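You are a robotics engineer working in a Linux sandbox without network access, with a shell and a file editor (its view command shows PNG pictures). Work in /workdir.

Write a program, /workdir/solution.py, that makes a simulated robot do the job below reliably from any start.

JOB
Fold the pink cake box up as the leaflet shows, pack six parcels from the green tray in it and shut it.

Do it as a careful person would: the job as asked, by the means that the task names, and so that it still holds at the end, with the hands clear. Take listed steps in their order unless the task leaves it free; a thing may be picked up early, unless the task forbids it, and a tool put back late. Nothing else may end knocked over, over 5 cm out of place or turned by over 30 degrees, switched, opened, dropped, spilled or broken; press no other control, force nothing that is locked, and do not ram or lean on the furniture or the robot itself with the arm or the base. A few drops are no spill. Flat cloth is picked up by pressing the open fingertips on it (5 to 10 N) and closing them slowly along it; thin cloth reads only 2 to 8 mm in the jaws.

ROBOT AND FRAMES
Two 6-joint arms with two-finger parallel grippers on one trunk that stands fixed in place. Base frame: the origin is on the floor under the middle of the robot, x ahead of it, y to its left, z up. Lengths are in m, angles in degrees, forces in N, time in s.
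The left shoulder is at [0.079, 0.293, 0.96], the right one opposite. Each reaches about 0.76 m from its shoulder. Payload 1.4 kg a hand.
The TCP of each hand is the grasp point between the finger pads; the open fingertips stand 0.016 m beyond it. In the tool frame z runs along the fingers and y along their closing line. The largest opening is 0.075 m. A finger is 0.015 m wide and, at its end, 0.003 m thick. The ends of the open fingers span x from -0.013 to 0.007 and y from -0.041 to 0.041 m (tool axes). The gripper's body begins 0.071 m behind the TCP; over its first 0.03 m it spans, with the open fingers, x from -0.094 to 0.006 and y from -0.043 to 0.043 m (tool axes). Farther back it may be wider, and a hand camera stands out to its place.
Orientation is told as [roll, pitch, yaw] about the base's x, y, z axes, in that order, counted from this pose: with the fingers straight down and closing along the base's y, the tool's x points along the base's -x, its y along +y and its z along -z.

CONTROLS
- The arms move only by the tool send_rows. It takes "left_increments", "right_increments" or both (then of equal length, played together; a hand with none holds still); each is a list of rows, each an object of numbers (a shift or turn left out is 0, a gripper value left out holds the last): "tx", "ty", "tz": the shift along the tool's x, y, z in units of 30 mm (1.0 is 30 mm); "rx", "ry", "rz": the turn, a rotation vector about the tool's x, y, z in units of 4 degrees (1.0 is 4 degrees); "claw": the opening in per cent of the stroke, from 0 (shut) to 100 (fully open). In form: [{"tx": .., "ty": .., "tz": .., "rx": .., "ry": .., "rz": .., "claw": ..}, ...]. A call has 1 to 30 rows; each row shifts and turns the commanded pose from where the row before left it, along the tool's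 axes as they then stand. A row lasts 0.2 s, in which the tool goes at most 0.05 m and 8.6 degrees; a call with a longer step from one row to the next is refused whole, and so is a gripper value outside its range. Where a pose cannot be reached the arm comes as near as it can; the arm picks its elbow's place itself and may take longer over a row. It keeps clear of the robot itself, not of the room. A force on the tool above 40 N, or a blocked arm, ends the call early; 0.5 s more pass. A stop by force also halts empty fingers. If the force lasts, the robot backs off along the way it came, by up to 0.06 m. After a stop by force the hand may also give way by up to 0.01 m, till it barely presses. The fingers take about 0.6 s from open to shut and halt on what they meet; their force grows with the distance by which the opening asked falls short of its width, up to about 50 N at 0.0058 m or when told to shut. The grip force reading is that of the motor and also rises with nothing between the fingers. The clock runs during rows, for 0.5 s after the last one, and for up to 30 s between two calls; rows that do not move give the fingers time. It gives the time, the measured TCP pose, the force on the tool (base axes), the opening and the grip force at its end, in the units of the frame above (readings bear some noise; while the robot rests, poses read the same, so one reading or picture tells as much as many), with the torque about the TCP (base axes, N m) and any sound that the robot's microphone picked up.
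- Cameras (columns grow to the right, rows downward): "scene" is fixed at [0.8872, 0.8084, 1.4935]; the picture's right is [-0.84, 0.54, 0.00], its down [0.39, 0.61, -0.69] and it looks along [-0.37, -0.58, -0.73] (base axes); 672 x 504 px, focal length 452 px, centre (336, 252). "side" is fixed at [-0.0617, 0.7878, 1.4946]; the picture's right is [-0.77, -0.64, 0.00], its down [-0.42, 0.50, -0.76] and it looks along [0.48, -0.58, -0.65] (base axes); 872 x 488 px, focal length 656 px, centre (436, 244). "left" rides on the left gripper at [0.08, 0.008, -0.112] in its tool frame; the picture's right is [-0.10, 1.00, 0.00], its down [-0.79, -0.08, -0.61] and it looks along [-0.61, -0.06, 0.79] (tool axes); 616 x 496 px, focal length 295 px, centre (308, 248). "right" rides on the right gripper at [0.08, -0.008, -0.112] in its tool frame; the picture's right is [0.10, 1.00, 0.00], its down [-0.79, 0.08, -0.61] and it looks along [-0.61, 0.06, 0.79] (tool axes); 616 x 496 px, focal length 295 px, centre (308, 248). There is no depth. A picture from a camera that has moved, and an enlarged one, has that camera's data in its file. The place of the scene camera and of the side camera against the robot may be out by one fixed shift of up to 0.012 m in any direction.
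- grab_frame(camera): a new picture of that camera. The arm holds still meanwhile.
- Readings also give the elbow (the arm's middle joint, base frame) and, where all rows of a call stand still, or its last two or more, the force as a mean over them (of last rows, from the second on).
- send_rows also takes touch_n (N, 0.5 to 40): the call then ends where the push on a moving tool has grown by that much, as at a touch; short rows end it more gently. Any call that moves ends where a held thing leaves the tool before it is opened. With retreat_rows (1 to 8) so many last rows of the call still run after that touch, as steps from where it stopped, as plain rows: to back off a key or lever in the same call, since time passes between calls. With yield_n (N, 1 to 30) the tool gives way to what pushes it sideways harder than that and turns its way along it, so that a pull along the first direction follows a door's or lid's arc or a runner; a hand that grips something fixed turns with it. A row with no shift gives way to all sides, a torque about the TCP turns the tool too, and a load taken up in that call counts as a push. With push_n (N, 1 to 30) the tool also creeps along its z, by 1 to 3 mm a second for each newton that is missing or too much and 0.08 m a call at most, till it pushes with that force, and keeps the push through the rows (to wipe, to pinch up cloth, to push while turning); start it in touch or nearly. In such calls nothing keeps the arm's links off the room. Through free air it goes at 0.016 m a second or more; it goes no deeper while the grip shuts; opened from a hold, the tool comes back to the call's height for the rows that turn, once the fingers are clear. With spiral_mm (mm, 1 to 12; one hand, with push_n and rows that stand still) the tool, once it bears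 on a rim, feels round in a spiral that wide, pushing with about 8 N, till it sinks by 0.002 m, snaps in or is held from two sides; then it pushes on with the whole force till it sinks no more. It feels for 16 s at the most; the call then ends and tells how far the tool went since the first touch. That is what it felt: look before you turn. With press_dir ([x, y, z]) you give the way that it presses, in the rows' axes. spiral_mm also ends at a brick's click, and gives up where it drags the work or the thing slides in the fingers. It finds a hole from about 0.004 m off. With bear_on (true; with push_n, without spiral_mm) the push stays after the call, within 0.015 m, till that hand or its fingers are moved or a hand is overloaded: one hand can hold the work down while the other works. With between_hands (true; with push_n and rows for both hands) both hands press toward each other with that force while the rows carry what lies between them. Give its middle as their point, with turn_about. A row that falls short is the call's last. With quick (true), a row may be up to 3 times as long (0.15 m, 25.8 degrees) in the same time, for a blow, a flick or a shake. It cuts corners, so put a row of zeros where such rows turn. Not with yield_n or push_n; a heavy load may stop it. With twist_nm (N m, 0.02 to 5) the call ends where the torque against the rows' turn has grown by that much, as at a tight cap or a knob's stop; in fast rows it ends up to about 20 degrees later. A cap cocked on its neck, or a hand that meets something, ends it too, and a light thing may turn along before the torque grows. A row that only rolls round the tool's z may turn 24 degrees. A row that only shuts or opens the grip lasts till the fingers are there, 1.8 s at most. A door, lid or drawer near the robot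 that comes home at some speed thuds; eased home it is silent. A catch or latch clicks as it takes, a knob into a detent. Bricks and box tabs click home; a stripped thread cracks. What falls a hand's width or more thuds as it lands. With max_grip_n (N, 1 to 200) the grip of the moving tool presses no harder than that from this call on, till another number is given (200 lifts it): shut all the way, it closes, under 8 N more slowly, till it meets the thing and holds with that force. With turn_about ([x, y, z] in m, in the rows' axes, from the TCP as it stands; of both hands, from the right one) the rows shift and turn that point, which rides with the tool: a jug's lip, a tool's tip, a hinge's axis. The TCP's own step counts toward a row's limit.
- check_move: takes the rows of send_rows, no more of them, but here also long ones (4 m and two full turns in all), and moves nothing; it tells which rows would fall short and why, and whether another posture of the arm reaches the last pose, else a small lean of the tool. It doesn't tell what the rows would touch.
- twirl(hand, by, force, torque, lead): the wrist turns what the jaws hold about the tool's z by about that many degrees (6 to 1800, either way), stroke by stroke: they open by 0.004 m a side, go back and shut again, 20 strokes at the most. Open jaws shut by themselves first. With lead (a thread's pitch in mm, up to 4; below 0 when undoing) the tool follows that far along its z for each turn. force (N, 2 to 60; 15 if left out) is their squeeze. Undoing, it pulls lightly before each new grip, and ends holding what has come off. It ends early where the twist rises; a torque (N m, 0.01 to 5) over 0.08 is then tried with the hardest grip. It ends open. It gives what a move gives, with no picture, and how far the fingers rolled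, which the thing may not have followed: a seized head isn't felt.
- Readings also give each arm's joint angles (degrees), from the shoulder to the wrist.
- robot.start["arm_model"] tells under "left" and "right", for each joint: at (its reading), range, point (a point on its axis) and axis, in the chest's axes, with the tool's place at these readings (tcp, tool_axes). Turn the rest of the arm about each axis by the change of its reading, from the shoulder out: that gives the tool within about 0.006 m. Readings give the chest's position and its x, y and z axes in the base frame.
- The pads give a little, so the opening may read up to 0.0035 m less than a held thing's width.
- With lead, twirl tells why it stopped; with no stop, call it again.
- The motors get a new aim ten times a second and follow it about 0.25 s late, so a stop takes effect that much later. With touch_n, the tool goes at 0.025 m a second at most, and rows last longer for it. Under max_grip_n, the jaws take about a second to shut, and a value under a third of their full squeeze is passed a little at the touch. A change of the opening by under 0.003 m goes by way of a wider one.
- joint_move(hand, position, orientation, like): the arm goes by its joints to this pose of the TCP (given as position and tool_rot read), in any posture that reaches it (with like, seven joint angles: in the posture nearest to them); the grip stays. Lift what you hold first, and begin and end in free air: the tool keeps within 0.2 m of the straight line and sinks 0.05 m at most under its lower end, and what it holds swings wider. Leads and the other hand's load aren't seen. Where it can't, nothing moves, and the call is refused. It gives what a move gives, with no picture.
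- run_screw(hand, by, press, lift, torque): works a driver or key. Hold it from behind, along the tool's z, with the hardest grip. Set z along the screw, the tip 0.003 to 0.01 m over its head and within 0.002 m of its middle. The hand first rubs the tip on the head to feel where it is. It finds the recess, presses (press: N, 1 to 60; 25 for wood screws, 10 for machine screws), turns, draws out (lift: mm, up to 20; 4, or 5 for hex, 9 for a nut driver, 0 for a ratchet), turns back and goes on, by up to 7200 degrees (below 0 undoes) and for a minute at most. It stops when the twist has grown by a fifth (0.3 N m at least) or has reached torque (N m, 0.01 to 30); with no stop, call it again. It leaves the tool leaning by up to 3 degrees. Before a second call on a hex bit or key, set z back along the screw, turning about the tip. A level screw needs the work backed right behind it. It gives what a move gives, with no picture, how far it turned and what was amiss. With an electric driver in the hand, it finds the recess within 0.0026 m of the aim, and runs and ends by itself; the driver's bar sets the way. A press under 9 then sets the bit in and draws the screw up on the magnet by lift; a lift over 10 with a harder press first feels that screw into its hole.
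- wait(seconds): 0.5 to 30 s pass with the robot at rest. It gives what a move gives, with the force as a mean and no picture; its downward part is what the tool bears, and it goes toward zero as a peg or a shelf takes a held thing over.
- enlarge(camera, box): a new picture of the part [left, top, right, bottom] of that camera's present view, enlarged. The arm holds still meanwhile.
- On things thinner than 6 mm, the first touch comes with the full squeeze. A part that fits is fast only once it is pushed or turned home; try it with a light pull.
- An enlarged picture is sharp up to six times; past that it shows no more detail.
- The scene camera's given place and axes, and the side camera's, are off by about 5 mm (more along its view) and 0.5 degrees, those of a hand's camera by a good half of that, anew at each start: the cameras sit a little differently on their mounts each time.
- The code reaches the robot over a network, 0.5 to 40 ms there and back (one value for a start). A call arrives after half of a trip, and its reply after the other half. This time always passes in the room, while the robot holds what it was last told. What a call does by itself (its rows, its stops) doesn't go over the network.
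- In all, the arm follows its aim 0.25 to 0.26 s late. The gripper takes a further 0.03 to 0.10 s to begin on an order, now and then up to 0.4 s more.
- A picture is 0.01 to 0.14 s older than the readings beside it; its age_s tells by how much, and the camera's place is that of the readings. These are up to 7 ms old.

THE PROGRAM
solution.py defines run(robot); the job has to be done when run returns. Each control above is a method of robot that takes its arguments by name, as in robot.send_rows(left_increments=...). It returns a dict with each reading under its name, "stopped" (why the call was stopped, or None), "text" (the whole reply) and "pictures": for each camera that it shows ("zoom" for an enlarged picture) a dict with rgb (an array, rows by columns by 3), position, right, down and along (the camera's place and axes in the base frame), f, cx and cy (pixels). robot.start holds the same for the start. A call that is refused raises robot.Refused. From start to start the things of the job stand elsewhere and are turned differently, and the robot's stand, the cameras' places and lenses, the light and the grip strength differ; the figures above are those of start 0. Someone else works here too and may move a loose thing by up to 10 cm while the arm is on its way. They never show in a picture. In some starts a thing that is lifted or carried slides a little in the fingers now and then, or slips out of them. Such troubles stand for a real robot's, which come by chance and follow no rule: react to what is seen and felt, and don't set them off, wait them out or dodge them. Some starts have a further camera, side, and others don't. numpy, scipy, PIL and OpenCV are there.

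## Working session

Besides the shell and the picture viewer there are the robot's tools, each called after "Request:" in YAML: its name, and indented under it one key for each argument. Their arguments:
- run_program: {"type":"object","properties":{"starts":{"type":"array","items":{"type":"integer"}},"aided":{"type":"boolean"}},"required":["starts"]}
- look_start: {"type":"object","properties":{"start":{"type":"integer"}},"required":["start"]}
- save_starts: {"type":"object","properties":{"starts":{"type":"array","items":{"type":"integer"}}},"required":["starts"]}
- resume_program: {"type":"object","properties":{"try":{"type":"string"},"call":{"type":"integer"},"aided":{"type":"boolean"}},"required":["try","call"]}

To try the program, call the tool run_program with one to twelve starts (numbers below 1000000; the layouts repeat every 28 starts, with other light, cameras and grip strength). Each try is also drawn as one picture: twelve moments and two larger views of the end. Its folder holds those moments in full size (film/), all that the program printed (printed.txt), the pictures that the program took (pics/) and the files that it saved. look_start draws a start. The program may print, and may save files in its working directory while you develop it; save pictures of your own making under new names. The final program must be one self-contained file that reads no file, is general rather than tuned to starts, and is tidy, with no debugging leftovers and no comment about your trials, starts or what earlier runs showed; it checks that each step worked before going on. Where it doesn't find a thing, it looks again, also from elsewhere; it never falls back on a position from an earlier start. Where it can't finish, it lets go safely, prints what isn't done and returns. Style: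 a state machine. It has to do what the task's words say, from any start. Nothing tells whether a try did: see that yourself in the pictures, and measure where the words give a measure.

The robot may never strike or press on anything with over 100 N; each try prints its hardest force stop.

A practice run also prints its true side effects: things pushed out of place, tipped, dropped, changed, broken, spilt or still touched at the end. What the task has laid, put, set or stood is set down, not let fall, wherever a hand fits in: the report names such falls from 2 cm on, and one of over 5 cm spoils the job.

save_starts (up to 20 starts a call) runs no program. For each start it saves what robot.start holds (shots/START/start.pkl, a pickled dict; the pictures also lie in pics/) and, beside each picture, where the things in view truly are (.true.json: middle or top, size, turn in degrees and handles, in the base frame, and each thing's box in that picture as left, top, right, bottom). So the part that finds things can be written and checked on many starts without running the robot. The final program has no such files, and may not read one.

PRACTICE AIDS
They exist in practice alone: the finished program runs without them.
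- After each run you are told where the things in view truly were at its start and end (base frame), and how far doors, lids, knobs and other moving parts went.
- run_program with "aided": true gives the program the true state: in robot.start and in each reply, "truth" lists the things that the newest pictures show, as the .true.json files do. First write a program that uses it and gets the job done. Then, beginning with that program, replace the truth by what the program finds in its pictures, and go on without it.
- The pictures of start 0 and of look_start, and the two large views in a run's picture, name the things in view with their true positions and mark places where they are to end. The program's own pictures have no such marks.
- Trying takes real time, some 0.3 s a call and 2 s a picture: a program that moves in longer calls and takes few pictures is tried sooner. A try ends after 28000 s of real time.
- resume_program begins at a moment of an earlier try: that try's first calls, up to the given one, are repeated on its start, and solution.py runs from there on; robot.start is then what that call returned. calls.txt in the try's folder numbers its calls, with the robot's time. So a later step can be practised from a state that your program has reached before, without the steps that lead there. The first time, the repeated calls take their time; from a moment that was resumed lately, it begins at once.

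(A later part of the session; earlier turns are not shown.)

```bash
cd /workdir; wc -l src/*; cat src/9_parcels*; cat dev/ed.py
```

```text
    68 src/1_basics.py
    92 src/2_box.py
   215 src/3_arm.py
   475 src/4_sight.py
   110 src/5_finding.py
   332 src/6_motion.py
   587 src/7_folds.py
   247 src/8_lid.py
   102 src/9_parcels.py
   384 src/9z_job.py
  2612 total


# ---------------------------------------------------------------- the parcels
PADS = mm(0, 0, 9)
SPOTS = [mm(x, y, 0) for y in (41, -30) for x in (52, -52, 0)]
RELAY = mm(0, -150, 0)
# How a hand has a parcel: its pitch, how far off the parcel's middle, whether the jaws span its length,
# and by how much more they are opened to take it.
Hold = namedtuple('Hold', 'hand pitch shift lengthwise leeway', defaults=(0, 0, False, 0.022))
Parcel = namedtuple('Parcel', 'place yaw')


def parcel_block(parcel):
    return parcel.place, about(UP, parcel.yaw), PARCEL / 2


def overlaps(place, parcel):
    return (np.abs((place - parcel.place) @ about(UP, parcel.yaw))[:2] < 0.8 * PARCEL[:2] - [0.006, 0]).all()


def handiest_hold(world, parcel, hold, leeway):
    """The cost and the pose of the best way to have a parcel so, with the jaws open by a leeway; or None."""
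    yaw, motions = parcel.yaw + 90 * hold.lengthwise, []
    for heading, roll in product((yaw, yaw + 180), np.array([0, 10, -10, 20, -20]) / (1 + hold.lengthwise)):
        tool = about(UP, heading) @ about([1, 0, 0], roll) @ about([0, 1, 0], -hold.pitch) @ FINGERS_DOWN
        lift = 0.0015 + 0.35 * jaws_for(hold, hold.leeway) * abs(ray(roll)[1])
        tcp = parcel.place + np.r_[-hold.shift * ray(heading), lift] - tool @ PADS
        motions.append((0.6 * abs(roll), [tcp, tcp + 0.07 * UP], [tool] * 2))
    motion = handiest(world, hold.hand, motions, jaws_for(hold, leeway), 0.004, other=[])
    if motion is None:
        return None
    slack = world.arms[hold.hand].reach(np.array(motion[1]), np.array(motion[2]))[1].min()
    return motion[0] + max(15 - slack, 0) + 0.1 * abs(hold.pitch), (motion[1][0], motion[2][0])


def jaws_for(hold, leeway):
    return min(PARCEL[0 if hold.lengthwise else 1] + leeway, STROKE)


def plan_put(world, goal, hold, pivot=24):
    """The cost and the pose with which a held parcel is best set down, pivoting a little in the jaws; or None."""
    puts = [(put[0] + 0.5 * abs(change), put[1]) for change in range(-pivot, pivot + 1, 12)
            if (put := handiest_hold(world, goal, hold._replace(pitch=hold.pitch + change), 0.008))]
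    return min(puts, key=lambda put: put[0], default=None)


def plan_hold(world, hand, parcel, goal_for, pivot):
    """The hold with which a hand can best take a parcel to its goal, or None."""
    for manner in ((0, False, 0.022), (0.018, False, 0.022), (0, False, 0.012), (0, True, 0.012), (0.009, True, 0.012), (0.015, True, 0.012)):
        holds = [(take[0] + put[0], hold) for pitch in (-24, -12, 0, 12, 24, 36, 42, 46, 48) for hold in [Hold(hand, pitch, *manner)]
                 if (take := handiest_hold(world, parcel, hold, hold.leeway)) and (put := plan_put(world, goal_for(hold), hold, pivot))]
        if holds:
            return min(holds, key=lambda option: option[0])[1]
    return None


def parcel_near(view, place, within):
    """The parcel that a picture shows nearest to a place, or None."""
    found = [Parcel(np.r_[at[:2], place[2]], yaw) for at, yaw, _ in find_parcels(view, place, within)]
    return min((parcel for parcel in found if np.linalg.norm(parcel.place - place) < within),
               key=lambda parcel: np.linalg.norm(parcel.place - place), default=None)


def take_parcel(mover, parcel, hold):
    """Look at a parcel from above it, grip it and lift it."""
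    hand, take = hold.hand, handiest_hold(mover.world, parcel, hold, hold.leeway)
    for _ in range(3):
        mover.travel(hand, raised(take[1], 0.055), jaws_for(hold, hold.leeway))
        mover.rest()
        above, parcel = take[1], parcel_near(mover.view(hand), parcel.place, 0.045)
        if not (take := parcel and handiest_hold(mover.world, parcel, hold, hold.leeway - 0.006)):
            raise Trouble('a parcel is not where it was')
        if np.less(pose_gap(above, take[1]), (0.012, 15)).all():
            break
    else:
        raise Trouble('a parcel is not seen alike twice')
    mover.line(hand, [raised(take[1], 0.033)])
    mover.settle(hand, raised(take[1], 0.03), 0.0015, 2)
    mover.follow(hand, [raised(take[1], height) for height in (0.018, 0.008, 0, 0)])
    mover.grip(hand, 0., max_grip_n=20)
    if not has_parcel(mover, hand) or mover.follow(hand, [raised(take[1], height) for height in (0.005, 0.02, 0.04, 0.065)], carrying=True):
        raise Trouble('a parcel was missed or slipped')


def has_parcel(mover, hand):
    return mover.arms[hand].opening > 0.012 and mover.squeeze(hand) > 4


def put_parcel(mover, goal, hold):
    hand, put = hold.hand, plan_put(mover.world, goal, hold)
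    if put is None:
        raise Trouble('there is no room to set the parcel down')
    mover.travel(hand, raised(put[1], 0.065))
    pose, = mover.confirm(hand, put[1])
    if not has_parcel(mover, hand) or mover.follow(hand, [raised(pose, height) for height in (0.05, 0.035, 0.028, 0.028)], carrying=True):
        raise Trouble('a parcel slipped')
    mover.settle(hand, raised(pose, 0.028), 0.0015, 2)
    if not has_parcel(mover, hand):
        raise Trouble('a parcel slipped')
    mover.follow(hand, [raised(pose, height) for height in (0.017, 0.008, 0.001, -0.002, -0.002)], carrying=True)
    mover.grip(hand, mover.arms[hand].opening + 0.0105, max_grip_n=200)
    mover.follow(hand, [raised(pose, height) for height in (0.005, 0.02, 0.04, 0.065)])
def sub(f,a,b,n=1):
    f='/workdir/'+f; s=open(f).read(); assert s.count(a)>=1,(f,a); assert n==0 or s.count(a)==1,('many',f,a); open(f,'w').write(s.replace(a,b))
def cut(f,a,b,new):
    f='/workdir/'+f; s=open(f).read(); i=s.index(a); j=s.index(b,i) if b else len(s); open(f,'w').write(s[:i]+new+s[j:])
def add(f,new): open('/workdir/'+f,'a').write(new)
S,F,M,FO,L,P,J,A='src/4_sight.py','src/5_finding.py','src/6_motion.py','src/7_folds.py','src/8_lid.py','src/9_parcels.py','src/9z_job.py','src/3_arm.py'
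```

```bash
cd /workdir; cat src/9z_job*
```

```text
# ---------------------------------------------------------------- the job
PATIENCE = 6
EARS = ['near front ear', 'far front ear', 'far back ear', 'near back ear']
VIEWPOINTS = {'left': [mm(-90, 40, 280), mm(-110, 0, 210), mm(-40, 130, 210), mm(-40, -40, 190)],
              'right': [mm(-60, -170, 270), mm(-90, -130, 210), mm(0, -190, 200), mm(-40, -100, 190)]}
# What is left to do when a state does not get through.
STEPS = {'survey': 'find the box', 'calibrate': 'find the box', 'near_side': 'fold the side walls', 'far_side': 'fold the side walls',
         'ears': 'fold the ears in', 'front': 'fold the front wall', 'latch': 'lock the inner wall', 'lid_flaps': 'fold the lid\'s flaps',
         'back': 'fold the back wall', 'count': 'pack the parcels', 'take': 'pack the parcels', 'put': 'pack the parcels',
         'shut': 'shut the lid'}


class Job:
    """The state machine: each state is a method that does a step, checks it and names the next state."""

    def __init__(self, robot):
        self.world = World(robot.start)
        self.mover = Mover(robot, self.world)
        self.state, self.interrupted, self.setbacks = 'survey', None, Counter()
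        self.tray = self.hold = None
        self.turned_ears, self.waiting, self.packed = set(), [], set()

    def step(self):
        try:
            self.state = getattr(self, self.state)()
        except (Trouble, self.mover.robot.Refused) as trouble:
            if self.state in ('give_up', 'leave'):
                self.state = 'leave' if self.state == 'give_up' else 'done'
                return
            if self.state != 'recover':
                self.interrupted = self.state
            self.setbacks[self.interrupted] += 1
            self.state = 'recover' if self.setbacks[self.interrupted] <= PATIENCE else 'give_up'
            print(f'Trying to {STEPS[self.interrupted]}: {trouble}')

    # -------- finding things
    def survey(self):
        """Find the blank, the tray and the table's edge roughly; at a second try, from other places."""
        world, mover, tries = self.world, self.mover, sum(self.setbacks.values())
        views = {camera: View(world, camera, picture) for camera, picture in mover.robot.start['pictures'].items()}
        if tries:
            for hand, y in (('left', 0.2), ('right', -0.2)):
                table = level_grid((0.3, y - 0.2), (0.65, y + 0.25), 0.1, TABLE).reshape(-1, 3)
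                views[hand] = mover.peer(hand, np.array([0.3, y * (0.8 + 0.3 * (tries % 3)), TABLE + 0.36]), table)
            views['scene'] = mover.view('scene')
        own = [views[camera] for camera in ('scene', 'left', 'right')]
        (place, yaw, blank_match), (*self.tray, tray_match) = find_blank(own), find_tray(own)
        if min(blank_match, tray_match) < 0.5:
            raise Trouble('the blank or the tray is not to be seen')
        world.box_lie = *place[:2], yaw
        world.box_may_move(0.015, 4)
        world.study(views['scene'], 0, WIDE_REACHES)
        edge = find_table_edge([view for view in views.values() if view.arm is None], place)
        world.table_edge = place[0] - 0.14 if edge is None else edge
        self.mark_tray()
        free = max(world.outline()[:, 0].max(), self.tray[0][0] + 0.15, 0.59) + 0.02
        leaning = about([0, 1, 0], 27)
        world.blocks['beyond'] = np.array([free, 0, TABLE]) + leaning @ [0.3, 0, 0], leaning, np.array([0.3, 1, 0.5])
        return 'calibrate'

    def mark_tray(self):
        place, yaw = self.tray
        self.world.blocks['tray'] = np.r_[place[:2], TABLE], about(UP, yaw), np.r_[TRAY[:2] / 2, 0.023]

    def calibrate(self):
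        """Pictures of the flat blank in unlike postures tell how each arm differs from its readings."""
        world, mover = self.world, self.mover
        for hand, eyes in VIEWPOINTS.items():
            mover.park(OTHER[hand])
            tools, good = [], 0
            for eye in eyes:
                view = mover.peer(hand, world.box_place + eye, world.in_room(EDGE_PLACE[::8]), tools, STROKE)
                tools.append(mover.aim(hand)[1])
                if good < 2:
                    world.fit_fingertips(view)
                good += world.study(view, 0, WIDE_REACHES, max(7 - 4 * good, 0))
            if good < 3:
                raise Trouble(f'the {hand} hand does not see the blank well')
        self.see_tray()
        mover.park('right')
        return 'near_side'

    def see_tray(self):
        view = self.peer_at('right', self.tray[0], 0.13)
        *tray, match = find_tray([view])
        if match > 0.6:
            self.tray = tray
        self.mark_tray()

    def peer_at(self, hand, middle, reach, unlike=()):
        """A picture of the table's top about a point."""
        targets = level_grid(middle[:2] - reach, middle[:2] + 1.1 * reach, reach / 2, TABLE).reshape(-1, 3)
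        eye = np.r_[middle[:2] - 0.04 * unit((middle - self.world.arms[hand].points[0])[:2]), TABLE + 0.17 + reach]
        return self.mover.peer(hand, eye, targets, unlike, 0.)

    def find_box(self):
        """Look where the box was; if it is not there, where the scene camera shows the most pink."""
        world, mover, lie, tools = self.world, self.mover, self.world.box_lie, []
        for height in (0.37, 0.4, 0.34, 0.42):
            view = mover.peer('left', world.in_room([-0.08, 0.04, height]), world.outline(), tools)
            tools.append(mover.aim('left')[1])
            if world.study(view, 0.12, needed=0.6):
                return mover.second_opinion()
            if len(tools) == 2:
                mover.park('left')
                world.search_table(mover.view('scene'))
                if lies_apart(lie, world.box_lie, 0.25, 90):
                    world.box_lie = lie
        world.box_lie = lie
        raise Trouble('the box is not to be found')

    # -------- folding
    @property
    def working_x(self):
        return max(0.4, self.world.table_edge + 0.093)

    def misplaced(self, goal, distance, degrees):
        return lies_apart(self.world.box_lie, goal, distance, degrees) or self.world.box_lie[0] < self.world.table_edge + 0.078

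    def square_up(self):
        """Bring the box to where both arms work on it best; after a setback, to a slightly different place."""
        world, setbacks = self.world, self.setbacks[self.state]
        goal = np.array([0.4, 0.22, -8]) + (self.working_x - 0.4) * np.array([1, 0.4, -120])
        goal = clear_of_tray(world, goal + (setbacks > 1) * np.array([0, 0.015, 6 * (-1) ** setbacks]), 0.04)
        if self.misplaced(goal, *((0.012, 4) if setbacks > 1 else (0.02, 6))):
            self.mover.park('right')
            slide_box(self.mover, goal)

    def draw_near(self):
        """The same for a blank that has no wall yet to be taken by."""
        for _ in range(4):
            _, y, yaw = self.world.box_lie
            goal = clear_of_tray(self.world, np.array([self.working_x, np.clip(y, 0.2, 0.3), yaw]), 0.02)
            if self.misplaced(goal, 0.025, 5):
                drag_blank(self.mover, goal)

    def near_side(self):
        self.raise_side('near', self.draw_near)
        return 'far_side'

    def far_side(self):
        self.raise_side('far', self.square_up)
        return 'ears'

    def raise_side(self, wall, place_box):
        """A side wall that leans outward would hold its ears too high for the front wall to close over them."""
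        world = self.world
        if world.angles[wall] > 60:
            look_again(self.mover, wall)
        for _ in range(8):
            if world.angles[wall] >= 84:
                return world.expect(wall, world.angles[wall], 2)
            if wall == 'far' or world.angles[wall] < 8:
                place_box()
            if world.angles[wall] < 36:
                nip(self.mover, wall, fold_for(81))
            else:
                crease_wall(self.mover, wall, 21 if world.angles[wall] < 72 else 24)
        raise Trouble(f'the {wall} wall does not stay upright')

    def fold_flap(self, hinge, rest, least):
        """Nip a flap till it rests at the least angle; a stubborn one is allowed to fall short by a little."""
        world, goal, firm_nips = self.world, fold_for(rest), 0
        if world.angles[hinge] > STEEP:
            self.square_up()
            look_again(self.mover, hinge)
        for _ in range(12):
            before = world.angles[hinge]
            if before > least - 2 * max(firm_nips - 1, 0):
                return world.expect(hinge, before, 2)
            self.square_up()
            nip(self.mover, hinge, goal)
            if before > STEEP and world.angles[hinge] > 72:
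                goal, firm_nips = goal + 0.8 * (fold_for(rest) - fold_for(world.angles[hinge])), firm_nips + 1
        raise Trouble(f'the {hinge} flap does not stay up')

    def ears(self):
        for ear in EARS * 3:
            if ear not in self.turned_ears:
                self.square_up()
                turn_ear(self.mover, ear)
                if self.world.angles[ear] > 72:
                    self.turned_ears.add(ear)
        if len(self.turned_ears) < len(EARS):
            raise Trouble('an ear does not stay in')
        for ear in EARS:
            self.world.expect(ear, self.world.angles[ear], 2)
        return 'front'

    def front(self):
        """Raise the edge of the inner wall, and lift the whole front by it."""
        world, mover = self.world, self.mover
        if world.angles['front'] < 30:
            if world.angles['front'] < 6:
                self.fold_flap('inner', 40, 8)
            self.square_up()
            lift_front(mover)
        if world.angles['front'] < 30:
            raise Trouble('the front does not stay up')
        return 'latch'

    def latch(self):
        """Each of the two tabs clicks as it goes home; a front that stands by itself is trusted only after more tries."""
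        world, mover = self.world, self.mover
        if world.angles['front'] < 30:
            return 'front'
        if world.angles['front'] < 84:
            mover.clicks = 0
        if mover.clicks < 2:
            if self.setbacks['latch']:
                self.square_up()
            try:
                comb = roll_front(mover, propping_steps if world.angles['rim'] + world.angles['inner'] > 70 else rolling_steps)
                press_rim(mover, comb)
                mover.park('right')
                release_front(mover, comb.section)
            finally:
                world.loosen_together(('front', 'rim', 'inner'), FRONT_SHAPES)
            mover.look('left')
        if world.angles['front'] < 84 or mover.clicks < 2 and self.setbacks['latch'] < 2:
            raise Trouble('the tabs are not in their slots')
        for hinge, angle in zip(('front', 'rim', 'inner'), LATCHED):
            world.expect(hinge, angle, 1)
        return 'lid_flaps'

    def lid_flaps(self):
        """The wings must lean in, or they would come down on the side walls; the tuck must not, for it holds the lid shut."""
        for hinge, rest, least in (('near wing', 96, 92), ('far wing', 96, 92), ('tuck', 64, 45)):
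            self.fold_flap(hinge, rest, least)
        return 'back'

    def back(self):
        world, mover = self.world, self.mover
        self.square_up()
        if lid_slope(world) < 11:
            lift_lid(mover)
        if lid_slope(world) < 11:
            raise Trouble('the lid does not stay off the table')
        raise_back(mover)
        self.find_box()
        if lid_slope(world) < 33 or world.angles['back'] < 20:
            raise Trouble('the back wall does not stay up')
        world.expect('back', world.angles['back'], 5)
        return 'count'

    # -------- packing
    def level_at(self, place):
        """The height of the middle of a parcel that lies here: in the box, on the tray or on the bare table."""
        on_tray = (np.abs((place - self.tray[0]) @ about(UP, self.tray[1]))[:2] < TRAY[:2] / 2).all()
        return np.r_[place[:2], PARCEL_LEVEL if on_tray or self.in_box(place) else TABLE + PARCEL[2] / 2]

    def in_box(self, place):
        return (np.abs(self.world.in_box(place)[:2]) < 0.09).all()

    def spot(self, k):
        return Parcel(self.level_at(self.world.in_room(SPOTS[k])), self.world.box_lie[2] + 90)

    def mark_parcels(self, but=None):
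        world = self.world
        others = [self.spot(k) for k in self.packed] + [parcel for parcel in self.waiting if parcel is not but]
        world.blocks = {'beyond': world.blocks['beyond'], **dict(enumerate(map(parcel_block, others)))}

    def sort_out(self, sightings):
        """The packed spots at which a parcel is seen; and the other parcels, the surest first, each with whether it is sure."""
        seen, others = set(), []
        for place, yaw, quality in sorted(sightings, key=lambda sighting: -sighting[2]):
            there = {k for k in self.packed if np.linalg.norm(place - self.spot(k).place) < 0.018}
            seen |= there
            if not there and all(np.linalg.norm(place - parcel.place) > 0.025 for parcel, _ in others):
                free = not any(overlaps(place, parcel) for parcel in [*map(self.spot, self.packed), *(parcel for parcel, _ in others)])
                others.append((Parcel(self.level_at(place), yaw), quality * free))
        return seen, [(parcel, quality > 0.85) for parcel, quality in sorted(others, key=lambda other: -other[1])]

    def count(self):
        """Find the six parcels: those that were set down on their spots in the box are packed, the others wait."""
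        world, mover, sightings = self.world, self.mover, []
        places = [('right', self.tray[0], 0.15), ('right', (2 * self.tray[0] + world.in_room(RELAY)) / 3, 0.2),
                  ('left', world.in_room(RELAY / 2), 0.15), ('left', world.box_place, 0.08)]
        if self.packed:
            places.insert(0, places.pop())
        tools = {'left': [], 'right': []}
        for hand, middle, reach in places * 2:
            mover.park(OTHER[hand])
            view = self.peer_at(hand, middle, reach, tools[hand])
            tools[hand].append(mover.aim(hand)[1])
            sightings += find_parcels(view, np.r_[middle[:2], PARCEL_LEVEL], reach + 0.06)
            seen, others = self.sort_out(sightings)
            sure = sum(is_sure for _, is_sure in others)
            if len(seen) + sure >= len(SPOTS):
                break
        self.packed -= set(list(self.packed - seen)[:max(len(self.packed) + sure - len(SPOTS), 0)])
        self.waiting = [parcel for parcel, _ in others[:len(SPOTS) - len(self.packed)]]
        if len(self.packed) == len(SPOTS):
            return 'shut'
        if not self.waiting:
            raise Trouble('a parcel is not to be found')
        return 'take'

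    def goal_for(self, hold):
        """Where a hand sets its parcel down: the left one in the box, the right one within the left one's reach."""
        world = self.world
        if hold.hand == 'left':
            free = [k for k in range(len(SPOTS)) if k not in self.packed]
            return next((self.spot(k) for k in free if plan_put(world, self.spot(k), Hold('left'), 0)), self.spot(free[0]))
        place = self.level_at(world.in_room(RELAY))
        away = place - world.arms['right'].points[0]
        return Parcel(place, np.degrees(np.arctan2(away[1], away[0])) + 90 * hold.lengthwise)

    def take(self):
        """The left hand takes a parcel that it reaches with ease; else the right one fetches one for it."""
        world = self.world
        self.waiting.sort(key=lambda parcel: np.linalg.norm(parcel.place - world.box_place))
        for (hand, reach, pivot), parcel in product((('left', 0.5, 12), ('right', 0.8, 24), ('left', 0.65, 24)), self.waiting):
            self.mark_parcels(parcel)
            near = np.linalg.norm((parcel.place - world.arms[hand].points[1])[:2]) < reach
            if near and (hold := plan_hold(world, hand, parcel, self.goal_for, pivot)):
                self.mover.park(OTHER[hand])
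                self.waiting = [other for other in self.waiting if other is not parcel]
                take_parcel(self.mover, parcel, hold)
                self.hold = hold
                return 'put'
        raise Trouble('no parcel can be taken')

    def put(self):
        world, mover, hold = self.world, self.mover, self.hold
        self.mark_parcels()
        goal = self.goal_for(hold)
        put_parcel(mover, goal, hold)
        self.hold = None
        if hold.hand == 'right':
            self.waiting.append(goal)
            return 'take'
        self.packed.add(min(range(len(SPOTS)), key=lambda k: np.linalg.norm(self.spot(k).place - goal.place)))
        return 'take' if self.waiting and len(self.packed) < len(SPOTS) else 'count'

    # -------- shutting, and leaving off
    def shut(self):
        world, mover = self.world, self.mover
        self.mark_tray()
        mover.park('right')
        shut_lid(mover)
        mover.park('right')
        world.loosen_together(('back', 'lid', 'tuck'), LID_SHAPES)
        self.find_box()
        if world.angles['back'] + world.angles['lid'] < 168:
            raise Trouble('the lid does not stay down')
        return 'leave'

    def recover(self):
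        """Let go, find the box again and take up the step that was interrupted."""
        mover = self.mover
        if self.hold and not has_parcel(mover, self.hold.hand):
            self.hold = None
        for hand in ('right', 'left'):
            mover.let_go(hand, bool(self.hold) and self.hold.hand == hand)
        if self.interrupted in ('survey', 'calibrate'):
            return 'survey'
        mover.withdraw()
        self.find_box()
        if self.interrupted in ('take', 'put'):
            return 'put' if self.hold else 'count'
        return self.interrupted

    def give_up(self):
        steps = list(dict.fromkeys(STEPS.values()))
        print('Not done:', ', '.join(steps[steps.index(STEPS[self.interrupted]):]))
        if self.hold:
            hand, pose = self.hold.hand, self.mover.aim(self.hold.hand)
            self.mover.play({hand: self.mover.along_lines(hand, [raised(pose, TABLE + 0.015 - pose[0][2])])}, touch_n=12)
        return 'leave'

    def leave(self):
        for hand in ('right', 'left'):
            self.mover.let_go(hand)
            self.mover.park(hand, STROKE)
        return 'done'


def run(robot):
    job = Job(robot)
    while job.state != 'done':
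        job.step()
```

```bash
cd /workdir; cat src/5_finding.py src/6_motion.py
```

```text
# ---------------------------------------------------------------- finding things in maps of the table
TRAY = mm(200, 260, 12)
PARCEL = mm(64, 36, 19)
PARCEL_LEVEL = TABLE + 0.0035 + PARCEL[2] / 2


def level_grid(low, high, pitch, height):
    """Points of a map, rows along x and columns along y."""
    x, y = np.meshgrid(*(np.arange(a, b, pitch) for a, b in zip(low, high)), indexing='ij')
    return np.stack([x, y, np.full_like(x, height)], -1)


def seen_from_above(view, grid):
    """The logarithms of red, green and blue at the points of a map, and which of them the view shows."""
    return (*np.moveaxis(sample(view.log, view.project(grid)), -1, 0),
            view.shows(grid.reshape(-1, 3)).reshape(grid.shape[:2]))


def rectangle(size):
    return np.array([(-1, -1), (1, -1), (1, 1), (-1, 1)]) * size[:2] / 2


def stencil(outlines, yaw, pitch, half):
    shape = np.zeros((2 * half + 1,) * 2, np.uint8)
    for outline in outlines:
        corners = outline @ about(UP, yaw)[:2, :2].T / pitch + half
        cv2.fillPoly(shape, [np.round(corners[:, ::-1] * 16).astype(np.int32)], 1, shift=4)
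    return shape.astype(np.float32)


def find_shape(views, colour, outlines, height, yaws, pitch=0.005):
    """Place, turn and quality of a flat shape's best match in a map of where its colour is."""
    grid = level_grid((0.1, -0.8), (1.0, 0.9), pitch, height)
    votes = sum(np.clip(colour(red, green, blue), -1, 1) * shown for red, green, blue, shown in
                (seen_from_above(view, grid) for view in views))
    half, best = int(max(np.linalg.norm(o, axis=1).max() for o in outlines) / pitch) + 5, (-np.inf,)
    padded = np.pad(np.clip(votes, -1, 1).astype(np.float32), half)
    for yaw in yaws:
        shape = stencil(outlines, yaw, pitch, half)
        weights = 2 * shape - cv2.dilate(shape, np.ones((9, 9)))
        scores = cv2.matchTemplate(padded, weights, cv2.TM_CCORR) / np.abs(weights).sum()
        if scores.max() > best[0]:
            best = scores.max(), grid[np.unravel_index(scores.argmax(), scores.shape)], yaw
    return best[1], best[2], best[0]


def find_blank(views):
    def pink(red, green, blue):
        return np.where(green > np.log(262), (blue - green + 0.05) / 0.05, np.minimum(blue - green + 0.08, red - green - 0.05) / 0.1)

    return find_shape(views, pink, [panel[3] for panel in PANELS.values()], TABLE + CARD, range(-180, 180, 3))


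def find_tray(views):
    def green_tint(red, green, blue):
        return np.minimum(green - red - 0.01, green - blue - 0.03) / 0.08

    return find_shape(views, green_tint, [rectangle(TRAY)], TABLE + TRAY[2], range(0, 180, 3))


def find_table_edge(views, box, pitch=0.005):
    """The x of the last long straight change of colour between the robot and the box."""
    grid = level_grid((0.1, box[1] - 0.45), (box[0] - 0.06, box[1] + 0.5), pitch, TABLE)
    steps = np.zeros(len(grid) - 4)
    for view in views:
        red, _, blue, shown = seen_from_above(view, grid)
        change = (red - blue)[4:] - (red - blue)[:-4] + 0.3 * np.abs(red[4:] - red[:-4])
        both = shown[4:] & shown[:-4]
        steps = np.maximum(steps, [np.median(row[seen]) if seen.sum() > 45 else 0 for row, seen in zip(change, both)])
    clear = np.flatnonzero(steps > 0.1)
    return grid[clear[-1] + 1, 0, 0] if len(clear) else None


def find_parcels(view, middle, reach, pitch=0.0015):
    """Place, turn and quality of each parcel about a point: a dark green block with a yellow band across it."""
    grid = level_grid(middle[:2] - reach - 0.05, middle[:2] + reach + 0.05, pitch, middle[2])
    red, green, _, shown = seen_from_above(view, grid)
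    disc = cv2.getStructuringElement(cv2.MORPH_ELLIPSE, (45, 45))
    darker, greener = (cv2.morphologyEx((layer + 1) * shown, cv2.MORPH_CLOSE, disc) - 1 - layer for layer in (red, red - green))
    bright, yellow = (cv2.morphologyEx(layer, cv2.MORPH_TOPHAT, np.ones((7, 7))) for layer in (red, red - green))
    dark = np.clip(np.maximum(darker / 0.25 - 0.25, greener / 0.2 - 1), 0, 1) * np.clip((green - red) / 0.08, 0, 1) * shown
    band = np.clip(np.minimum(bright / 0.35, yellow / 0.15), 0, 1) * np.minimum(2 * cv2.morphologyEx(dark, cv2.MORPH_CLOSE, np.ones((7, 7))), 1)
    dark = np.maximum(dark, band)
    half = int(0.055 / pitch)

    def match(yaw, slant, part):
        """The top and the foot of a parcel seen aslant lie apart in the map, to either side of its middle."""
        slant = slant @ about(UP, yaw)[:2, :2]
        outline = cv2.convexHull(np.vstack([rectangle(PARCEL) + slant, rectangle(PARCEL) - slant]).astype(np.float32))[:, 0]
        body, strip = (stencil([o], yaw, pitch, half) for o in (outline, rectangle(mm(2, 32)) + slant))
        rim = cv2.dilate(body, np.ones((9, 9))) - body
        return (cv2.filter2D(dark[part], -1, body / body.sum() - 0.7 * rim / rim.sum(), borderType=cv2.BORDER_CONSTANT)
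                + cv2.filter2D(band[part], -1, 0.5 * strip / strip.sum(), borderType=cv2.BORDER_CONSTANT))

    rough, found = np.max([match(yaw, np.zeros(2), ...) for yaw in range(0, 180, 15)], 0), []
    while rough.max() > 0.5 and len(found) < 12:
        cell = np.unravel_index(rough.argmax(), rough.shape)
        part = tuple(slice(max(k - half - 10, 0), k + half + 11) for k in cell)
        away = grid[cell] - view.place
        near = np.linalg.norm(grid[part] - grid[cell], axis=-1) < 0.012
        scores = np.array([match(yaw, away[:2] / -away[2] * PARCEL[2] / 2, part) * near for yaw in range(0, 180, 3)])
        step, *best = np.unravel_index(scores.argmax(), scores.shape)
        place = grid[part][tuple(best)]
        found.append((place, 3. * step, scores.max()))
        rough[cell] = 0
        rough[(np.abs((grid - place) @ about(UP, 3. * step))[..., :2] < PARCEL[:2] * 0.8).all(-1)] = 0
    return [(place, yaw, quality) for place, yaw, quality in found
            if quality > 0.7 and not any(better > quality and np.linalg.norm(other - place) < 0.03 for other, _, better in found)]


# ---------------------------------------------------------------- moving
FELL_SHORT = 'the arm did not follow'
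PARKED = {name: (np.array([0.28, side * 0.42, TABLE + 0.21]), about(UP, side * 25) @ FINGERS_DOWN)
          for name, side in (('left', 1), ('right', -1))}


def between(start, end, share):
    (p0, r0), (p1, r1) = start, end
    return p0 + share * (p1 - p0), r0 @ turn(share * turn_vector(r0.T @ r1))


def pose_gap(start, end):
    return np.linalg.norm(end[0] - start[0]), np.degrees(np.linalg.norm(turn_vector(start[1].T @ end[1])))


def lies_apart(one, other, distance, degrees):
    return np.linalg.norm(one[:2] - other[:2]) > distance or abs(wrapped(one[2] - other[2])) > degrees


def carried_along(pose, start, end):
    """Where a pose goes when the box goes from one lie to another."""
    change = about(UP, end[2] - start[2])
    return np.r_[end[:2], 0] + change @ (pose[0] - np.r_[start[:2], 0]), change @ pose[1]


def held(values, k):
    return values[min(k, len(values) - 1)]


def raised(pose, height):
    return pose[0] + height * UP, pose[1]


class Mover:
    """Takes true poses of the hands and turns them into rows."""

    def __init__(self, robot, world):
        self.robot, self.world, self.arms = robot, world, world.arms
        self.aims = {name: arm.joints.copy() for name, arm in self.arms.items()}
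        self.trims = {name: np.zeros(3) for name in self.arms}
        self.reply, self.adrift, self.pins, self.clicks = robot.start, set(), {}, 0

    def call(self, control, **arguments):
        reply = getattr(self.robot, control)(**arguments)
        self.clicks += str(reply.get('heard')).count('click')
        if 'left_position' in reply:
            self.reply = reply
            for arm in self.arms.values():
                arm.read(reply)
        return reply

    def rest(self, seconds=0.5):
        self.call('wait', seconds=seconds)

    def view(self, camera):
        return View(self.world, camera, self.call('grab_frame', camera=camera)['pictures'][camera])

    def close_view(self, middle, half_width=0.24):
        """The scene camera's picture of the surroundings of a point, enlarged."""
        whole = View(self.world, 'scene', self.robot.start['pictures']['scene'])
        size = np.array(whole.hidden.shape[::-1], float)
        half = min(whole.f * half_width / whole.depth(middle), size[0] / 2) * size / size[0]
        centre = np.clip(whole.project(middle), half, size - half)
        reply = self.call('enlarge', camera='scene', box=[float(v) for v in (*(centre - half), *(centre + half))])
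        return View(self.world, 'scene', reply['pictures']['zoom'])

    def glance(self, name, distance=0.02):
        """Bring the box's place and its loose creases up to date by what a hand sees from where it is."""
        self.rest()
        return self.world.study(self.view(name), distance)

    def look(self, name, distance=0.02):
        """The same where much depends on it, with the scene camera's second opinion."""
        if not self.glance(name, distance):
            raise Trouble('the box is not where it was')
        self.second_opinion()

    def second_opinion(self):
        if self.world.loose:
            self.world.study(self.close_view(self.world.outline(carried_by(sum(self.world.loose, ()))).mean(0)), 0)

    def confirm(self, name, *poses):
        """Make sure that the box still lies about where it did, and suit poses that were planned for it."""
        lie = self.world.box_lie
        if not self.glance(name) or lies_apart(lie, self.world.box_lie, 0.014, 5):
            raise Trouble('the box has moved')
        return [carried_along(pose, lie, self.world.box_lie) for pose in poses]

    def peer(self, name, eye, targets, unlike=(), opening=None):
        """A picture of the targets, by a hand's camera from about this point."""
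        self.travel(name, plan_look(self.world, name, eye, targets, unlike), opening)
        self.rest()
        return self.view(name)

    def park(self, name, opening=None):
        if pose_gap(self.aim(name), PARKED[name])[0] > 0.02:
            self.travel(name, PARKED[name], opening)

    def withdraw(self):
        """Park the right hand, and the left one first if that may be in its way."""
        if self.way_to('right', PARKED['right'], 0)[0] > 1e-4:
            self.park('left')
        self.park('right')

    def let_go(self, name, keep_grip=False):
        """Ease any press, open the jaws somewhat and lift the hand clear."""
        arm = self.arms[name]
        self.pins.pop(name, None)
        if arm.pose[0][2] < TABLE + 0.09:
            self.play({name: [arm.joints] * 4}, None if keep_grip else {name: arm.opening + 0.016})
            self.play({name: self.way_up(name, self.aims[name], 0.13)})

    def squeeze(self, name):
        return self.reply[name + '_finger_force']

    def aim(self, name):
        """The true pose that the hand was last sent to."""
        return self.arms[name].true_chain(self.aims[name])[:2]

    def resume_from_reading(self, name):
        arm = self.arms[name]
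        arm.command, self.aims[name], self.trims[name] = arm.reading, arm.joints.copy(), np.zeros(3)

    def realign(self, name):
        """After a stop, the commanded pose is not known well; a move by the joints sets it afresh."""
        self.resume_from_reading(name)
        command, reply = self.arms[name].command, self.reply
        try:
            self.call('joint_move', hand=name, position=reply[name + '_position'],
                      orientation=reply[name + '_tool_rot'], like=reply[name + '_joint angles'])
        except self.robot.Refused:
            self.adrift.add(name)
            return
        self.arms[name].command = command
        self.adrift.discard(name)

    def along_lines(self, name, poses, speed=0.1, seed=None):
        """Joint angles for each row of a way along straight lines through the poses."""
        arm, joints = self.arms[name], self.aims[name] if seed is None else seed
        way, start = [], arm.true_chain(joints)[:2]
        for end in poses:
            distance, degrees = pose_gap(start, end)
            count = max(1, int(np.ceil(max(distance / (0.2 * speed), degrees / min(7., 100 * speed)) - 0.05)))
            for share in np.arange(1, count + 1) / count:
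                last, joints = joints, arm.solve(*between(start, end, share), joints)
                if joints is None or np.abs(joints - last).max() > 0.6:
                    raise Trouble(f'the {name} hand cannot reach {np.round(end[0], 3)}')
                way.append(joints)
            start = end
        return way

    def along_joints(self, name, start, end):
        chain, way = self.arms[name].chain, [start]
        for share in np.linspace(0, 1, 121)[1:]:
            joints = start + share * (end - start)
            distance, degrees = pose_gap(chain(way[-1])[:2], chain(joints)[:2])
            if distance > 0.036 or degrees > 6 or share == 1:
                way.append(joints)
        return way[1:]

    def rows_to(self, name, joints, claw):
        """The row that takes the commanded pose to these joint angles."""
        arm, self.aims[name] = self.arms[name], joints
        (p0, r0), (p1, r1) = arm.command, arm.chain(joints)[:2]
        distance, degrees = pose_gap((p0, r0), (p1 + self.trims[name], r1))
        p1, r1 = arm.command = between((p0, r0), (p1 + self.trims[name], r1), 1 / max(1, distance / 0.049, degrees / 8.5))
        values = np.r_[(p1 - p0) @ r0 / 0.03, np.degrees(turn_vector(r0.T @ r1)) / 4]
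        row = dict(zip(('tx', 'ty', 'tz', 'rx', 'ry', 'rz'), map(float, values)))
        if claw is not None:
            row['claw'] = float(np.clip(100 * claw / STROKE, 0, 100))
        return row

    def play(self, ways, claws=None, carrying=False, insist=False, **options):
        """Send the hands along their ways of joint angles together. Returns why they were stopped, if so.

        Card that gives way between the jaws is reported as a lost load; unless a load is carried, the rows go on.
        If insisted on, they also go on after a stop by force, which a fingertip that skids under its press brings about.
        """
        claws = {name: np.atleast_1d(claw) for name, claw in (claws or {}).items()}
        steps = [{name: (held(way, k), held(claws.get(name, [None]), k)) for name, way in ways.items()}
                 for k in range(max(map(len, ways.values())))]
        stops = 0
        while steps:
            rows = {name + '_increments': [self.rows_to(name, *step[name]) for step in steps[:30]] for name in steps[0]}
            reply = self.call('send_rows', **rows, **options)
            if stopped := reply['stopped']:
                stops, row = stops + 1, re.search(r'row (\d+)', stopped)
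                standing = {name: (aim, None) for name, aim in self.aims.items()}
                self.adrift = set(self.arms)
                for name in self.arms:
                    self.resume_from_reading(name)
                if not row or stops > 3 or not ('left the tool' in stopped and not carrying or 'force' in stopped and insist):
                    return stopped
                steps = [{**standing, **step} for step in steps[min(int(row[1]), len(steps)) - 1:]]
                steps = [{name: (self.aims[name] + share * (joints - self.aims[name]), None) for name, (joints, _) in steps[0].items()}
                         for share in (0.35, 0.7, 1)] + steps
                continue
            for name in steps[0]:
                distance, degrees = pose_gap(self.arms[name].command, self.arms[name].reading)
                if 'out of reach' in reply['text'] or distance > 0.13 or degrees > 40:
                    self.realign(name)
                    return FELL_SHORT
            steps = steps[30:]
        return None

    def line(self, name, poses, speed=0.1, opening=None, **options):
        claws = None if opening is None else {name: opening}
        return self.play({name: self.along_lines(name, poses, speed)}, claws, **options)

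    def grip(self, name, opening, **options):
        return self.play({name: [self.aims[name]]}, {name: opening}, **options)

    def way_through(self, name, poses, pushes=None):
        """A row for each pose; a push is a force and the point of the tool that is to give it."""
        arm, joints, way = self.arms[name], self.aims[name], []
        for k, pose in enumerate(poses):
            joints = arm.solve(*pose, joints)
            if joints is None:
                raise Trouble(f'the {name} hand cannot reach {np.round(pose[0], 3)}')
            way.append(arm.pushing(joints, *held(pushes, k)) if pushes else joints)
        return way

    def follow(self, name, poses, openings=None, pushes=None, **options):
        claws = None if openings is None else {name: openings}
        return self.play({name: self.way_through(name, poses, pushes)}, claws, **options)

    def way_to(self, name, pose, opening):
        """The cost and the rows of a way up, over by the joints and down, at the least height that keeps well clear of everything."""
        arm, goal = self.arms[name], self.arms[name].solve(*pose)
        if goal is None:
            raise Trouble(f'the {name} hand cannot reach {np.round(pose[0], 3)}')
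        best = np.inf, None
        for height in (0, 0.08, 0.12, 0.17, 0.23, 0.3):
            up, down = self.way_up(name, self.aims[name], height), self.way_up(name, goal, height)
            way = up + self.along_joints(name, up[-1], down[-1]) + down[-2::-1]
            tcps, tools = map(np.array, zip(*(arm.true_chain(joints)[:2] for joints in way)))
            room = self.world.room_for(name, tcps, tools, max(opening, arm.opening))
            gone = np.r_[0, np.cumsum(np.linalg.norm(np.diff(tcps, axis=0), axis=1) + 0.03 * np.abs(np.diff(way, axis=0)).max(1))]
            wanted = np.minimum(np.minimum(room[0] + 0.2 * gone, room[-1] + 0.2 * (gone[-1] - gone)), 0.02)
            lack = np.square(np.maximum(wanted - room, 0)).sum()
            if lack + 1e-4 * height < best[0]:
                best = lack + 1e-4 * height, way[1:]
            if lack < 1e-5:
                break
        return best

    def way_up(self, name, joints, height):
        arm, way = self.arms[name], [joints]
        tcp, tool = arm.true_chain(joints)[:2]
        rise = TABLE + height - tcp[2]
        for lift in np.linspace(0, rise, int(np.ceil(max(rise, 0) / 0.025)) + 1)[1:]:
            higher = arm.solve(tcp + lift * UP, tool, way[-1], np.array([3, 3, 20, 3, 3, 3]))
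            way.append(way[-1] + [0, -0.06, 0, 0, 0, 0] if higher is None else higher)
        return way

    def travel(self, name, pose, opening=None):
        for _ in range(2):
            if name in self.adrift:
                self.realign(name)
            _, way = self.way_to(name, pose, self.arms[name].opening if opening is None else opening)
            if opening is None:
                stopped = self.play({name: way + way[-1:]}, carrying=True)
            else:
                stopped = self.play({name: way + way[-1:]}, {name: opening}, max_grip_n=200)
            if stopped != FELL_SHORT:
                break
        if stopped:
            raise Trouble(f'the {name} hand was stopped on its way ({stopped})')

    def settle(self, name, pose, within=0.0008, tries=4):
        """Make up for friction and sag till the free hand truly stands at the pose."""
        arm = self.arms[name]
        for _ in range(tries):
            miss = pose[0] - arm.pose[0]
            if np.linalg.norm(miss) < within:
                break
            self.trims[name] = self.trims[name] + 0.8 * np.clip(self.aim(name)[0] - arm.pose[0], -0.01, 0.01)
            self.line(name, [pose, pose])
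        return np.linalg.norm(pose[0] - arm.pose[0])


TIP = mm(0, 0, 16)


def stances(lean=(0, 0), spread=(0, 12, 24, 36), headings=range(-180, 180, 20)):
    """Ways to hold a hand, each with its departure from the wanted lean (degrees toward x and y)."""
    for size in spread:
        for direction in range(0, 360, 45 if size else 360):
            x, y = np.add(lean, size * ray(direction))
            for heading in headings:
                yield size, turn(np.radians([y, -x, 0])) @ about(UP, heading) @ FINGERS_DOWN


def handiest(world, hand, motions, opening, room=0.012, **scene):
    """Of these motions (cost, TCPs, tool axes and whatever else), the one that suits the arm best, or None."""
    arm, motions = world.arms[hand], list(motions)
    costs, tcps, tools = (np.array(column) for column in list(zip(*motions))[:3])
    joints, slack = arm.reach(tcps, tools)
    slack = np.where(np.abs(np.diff(joints, axis=1, prepend=joints[:, :1])).max((1, 2)) < 1.5, slack.min(1), -1)
    worths = np.minimum(slack, 22) - costs - 1.5 * np.abs(joints[:, 0] - arm.joints).max(1)
    order = np.array([k for k in np.argsort(-worths) if slack[k] > 4], int)
    best, chosen = -np.inf, None
    for batch in np.array_split(order, len(order) // 40 + 1):
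        if not len(batch) or worths[batch[0]] <= best:
            break
        spares = world.room_for(hand, np.vstack(tcps[batch]), np.vstack(tools[batch]), opening, rough=True, **scene)
        for k, spare in zip(batch, spares.reshape(len(batch), -1).min(1)):
            if spare > 0 and worths[k] - 1500 * max(room - spare, 0) > best:
                spare = world.room_for(hand, tcps[k], tools[k], opening, **scene).min()
                if spare > 0 and (worth := worths[k] - 1500 * max(room - spare, 0)) > best:
                    best, chosen = worth, motions[k]
    return chosen


def plan_look(world, hand, eye, targets, unlike):
    """The handiest pose from which a hand's camera sees the targets past its fingers, unlike the given tool axes."""
    arm, motions = world.arms[hand], []
    homeward = unit((arm.points[0] - eye) * [1, 1, 0])
    for lean, tool in stances(spread=(0, 15, 30, 45)):
        novelty = min((min(pose_gap((eye, tool), (eye, other))[1], 60) for other in unlike), default=0)
        for shift in (-0.04, 0, 0.04, 0.09, 0.15):
            place = eye + shift * homeward
            seen = (targets - place) @ (tool @ arm.camera[1])
            across, down = np.abs(seen[:, 0]) / np.maximum(seen[:, 2], 0.01), seen[:, 1] / np.maximum(seen[:, 2], 0.01)
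            share = np.mean((across < 1) & (down > -0.8) & (down < np.minimum(0.02 + 1.1 * across, 0.58)))
            motions.append((0.12 * lean + 150 * abs(shift) - 60 * share - 0.3 * novelty, [place - tool @ arm.camera[0]], [tool]))
    motion = handiest(world, hand, motions, STROKE, 0.03)
    if motion is None:
        raise Trouble(f'the {hand} hand finds no place to look from')
    return motion[1][0], motion[2][0]
```

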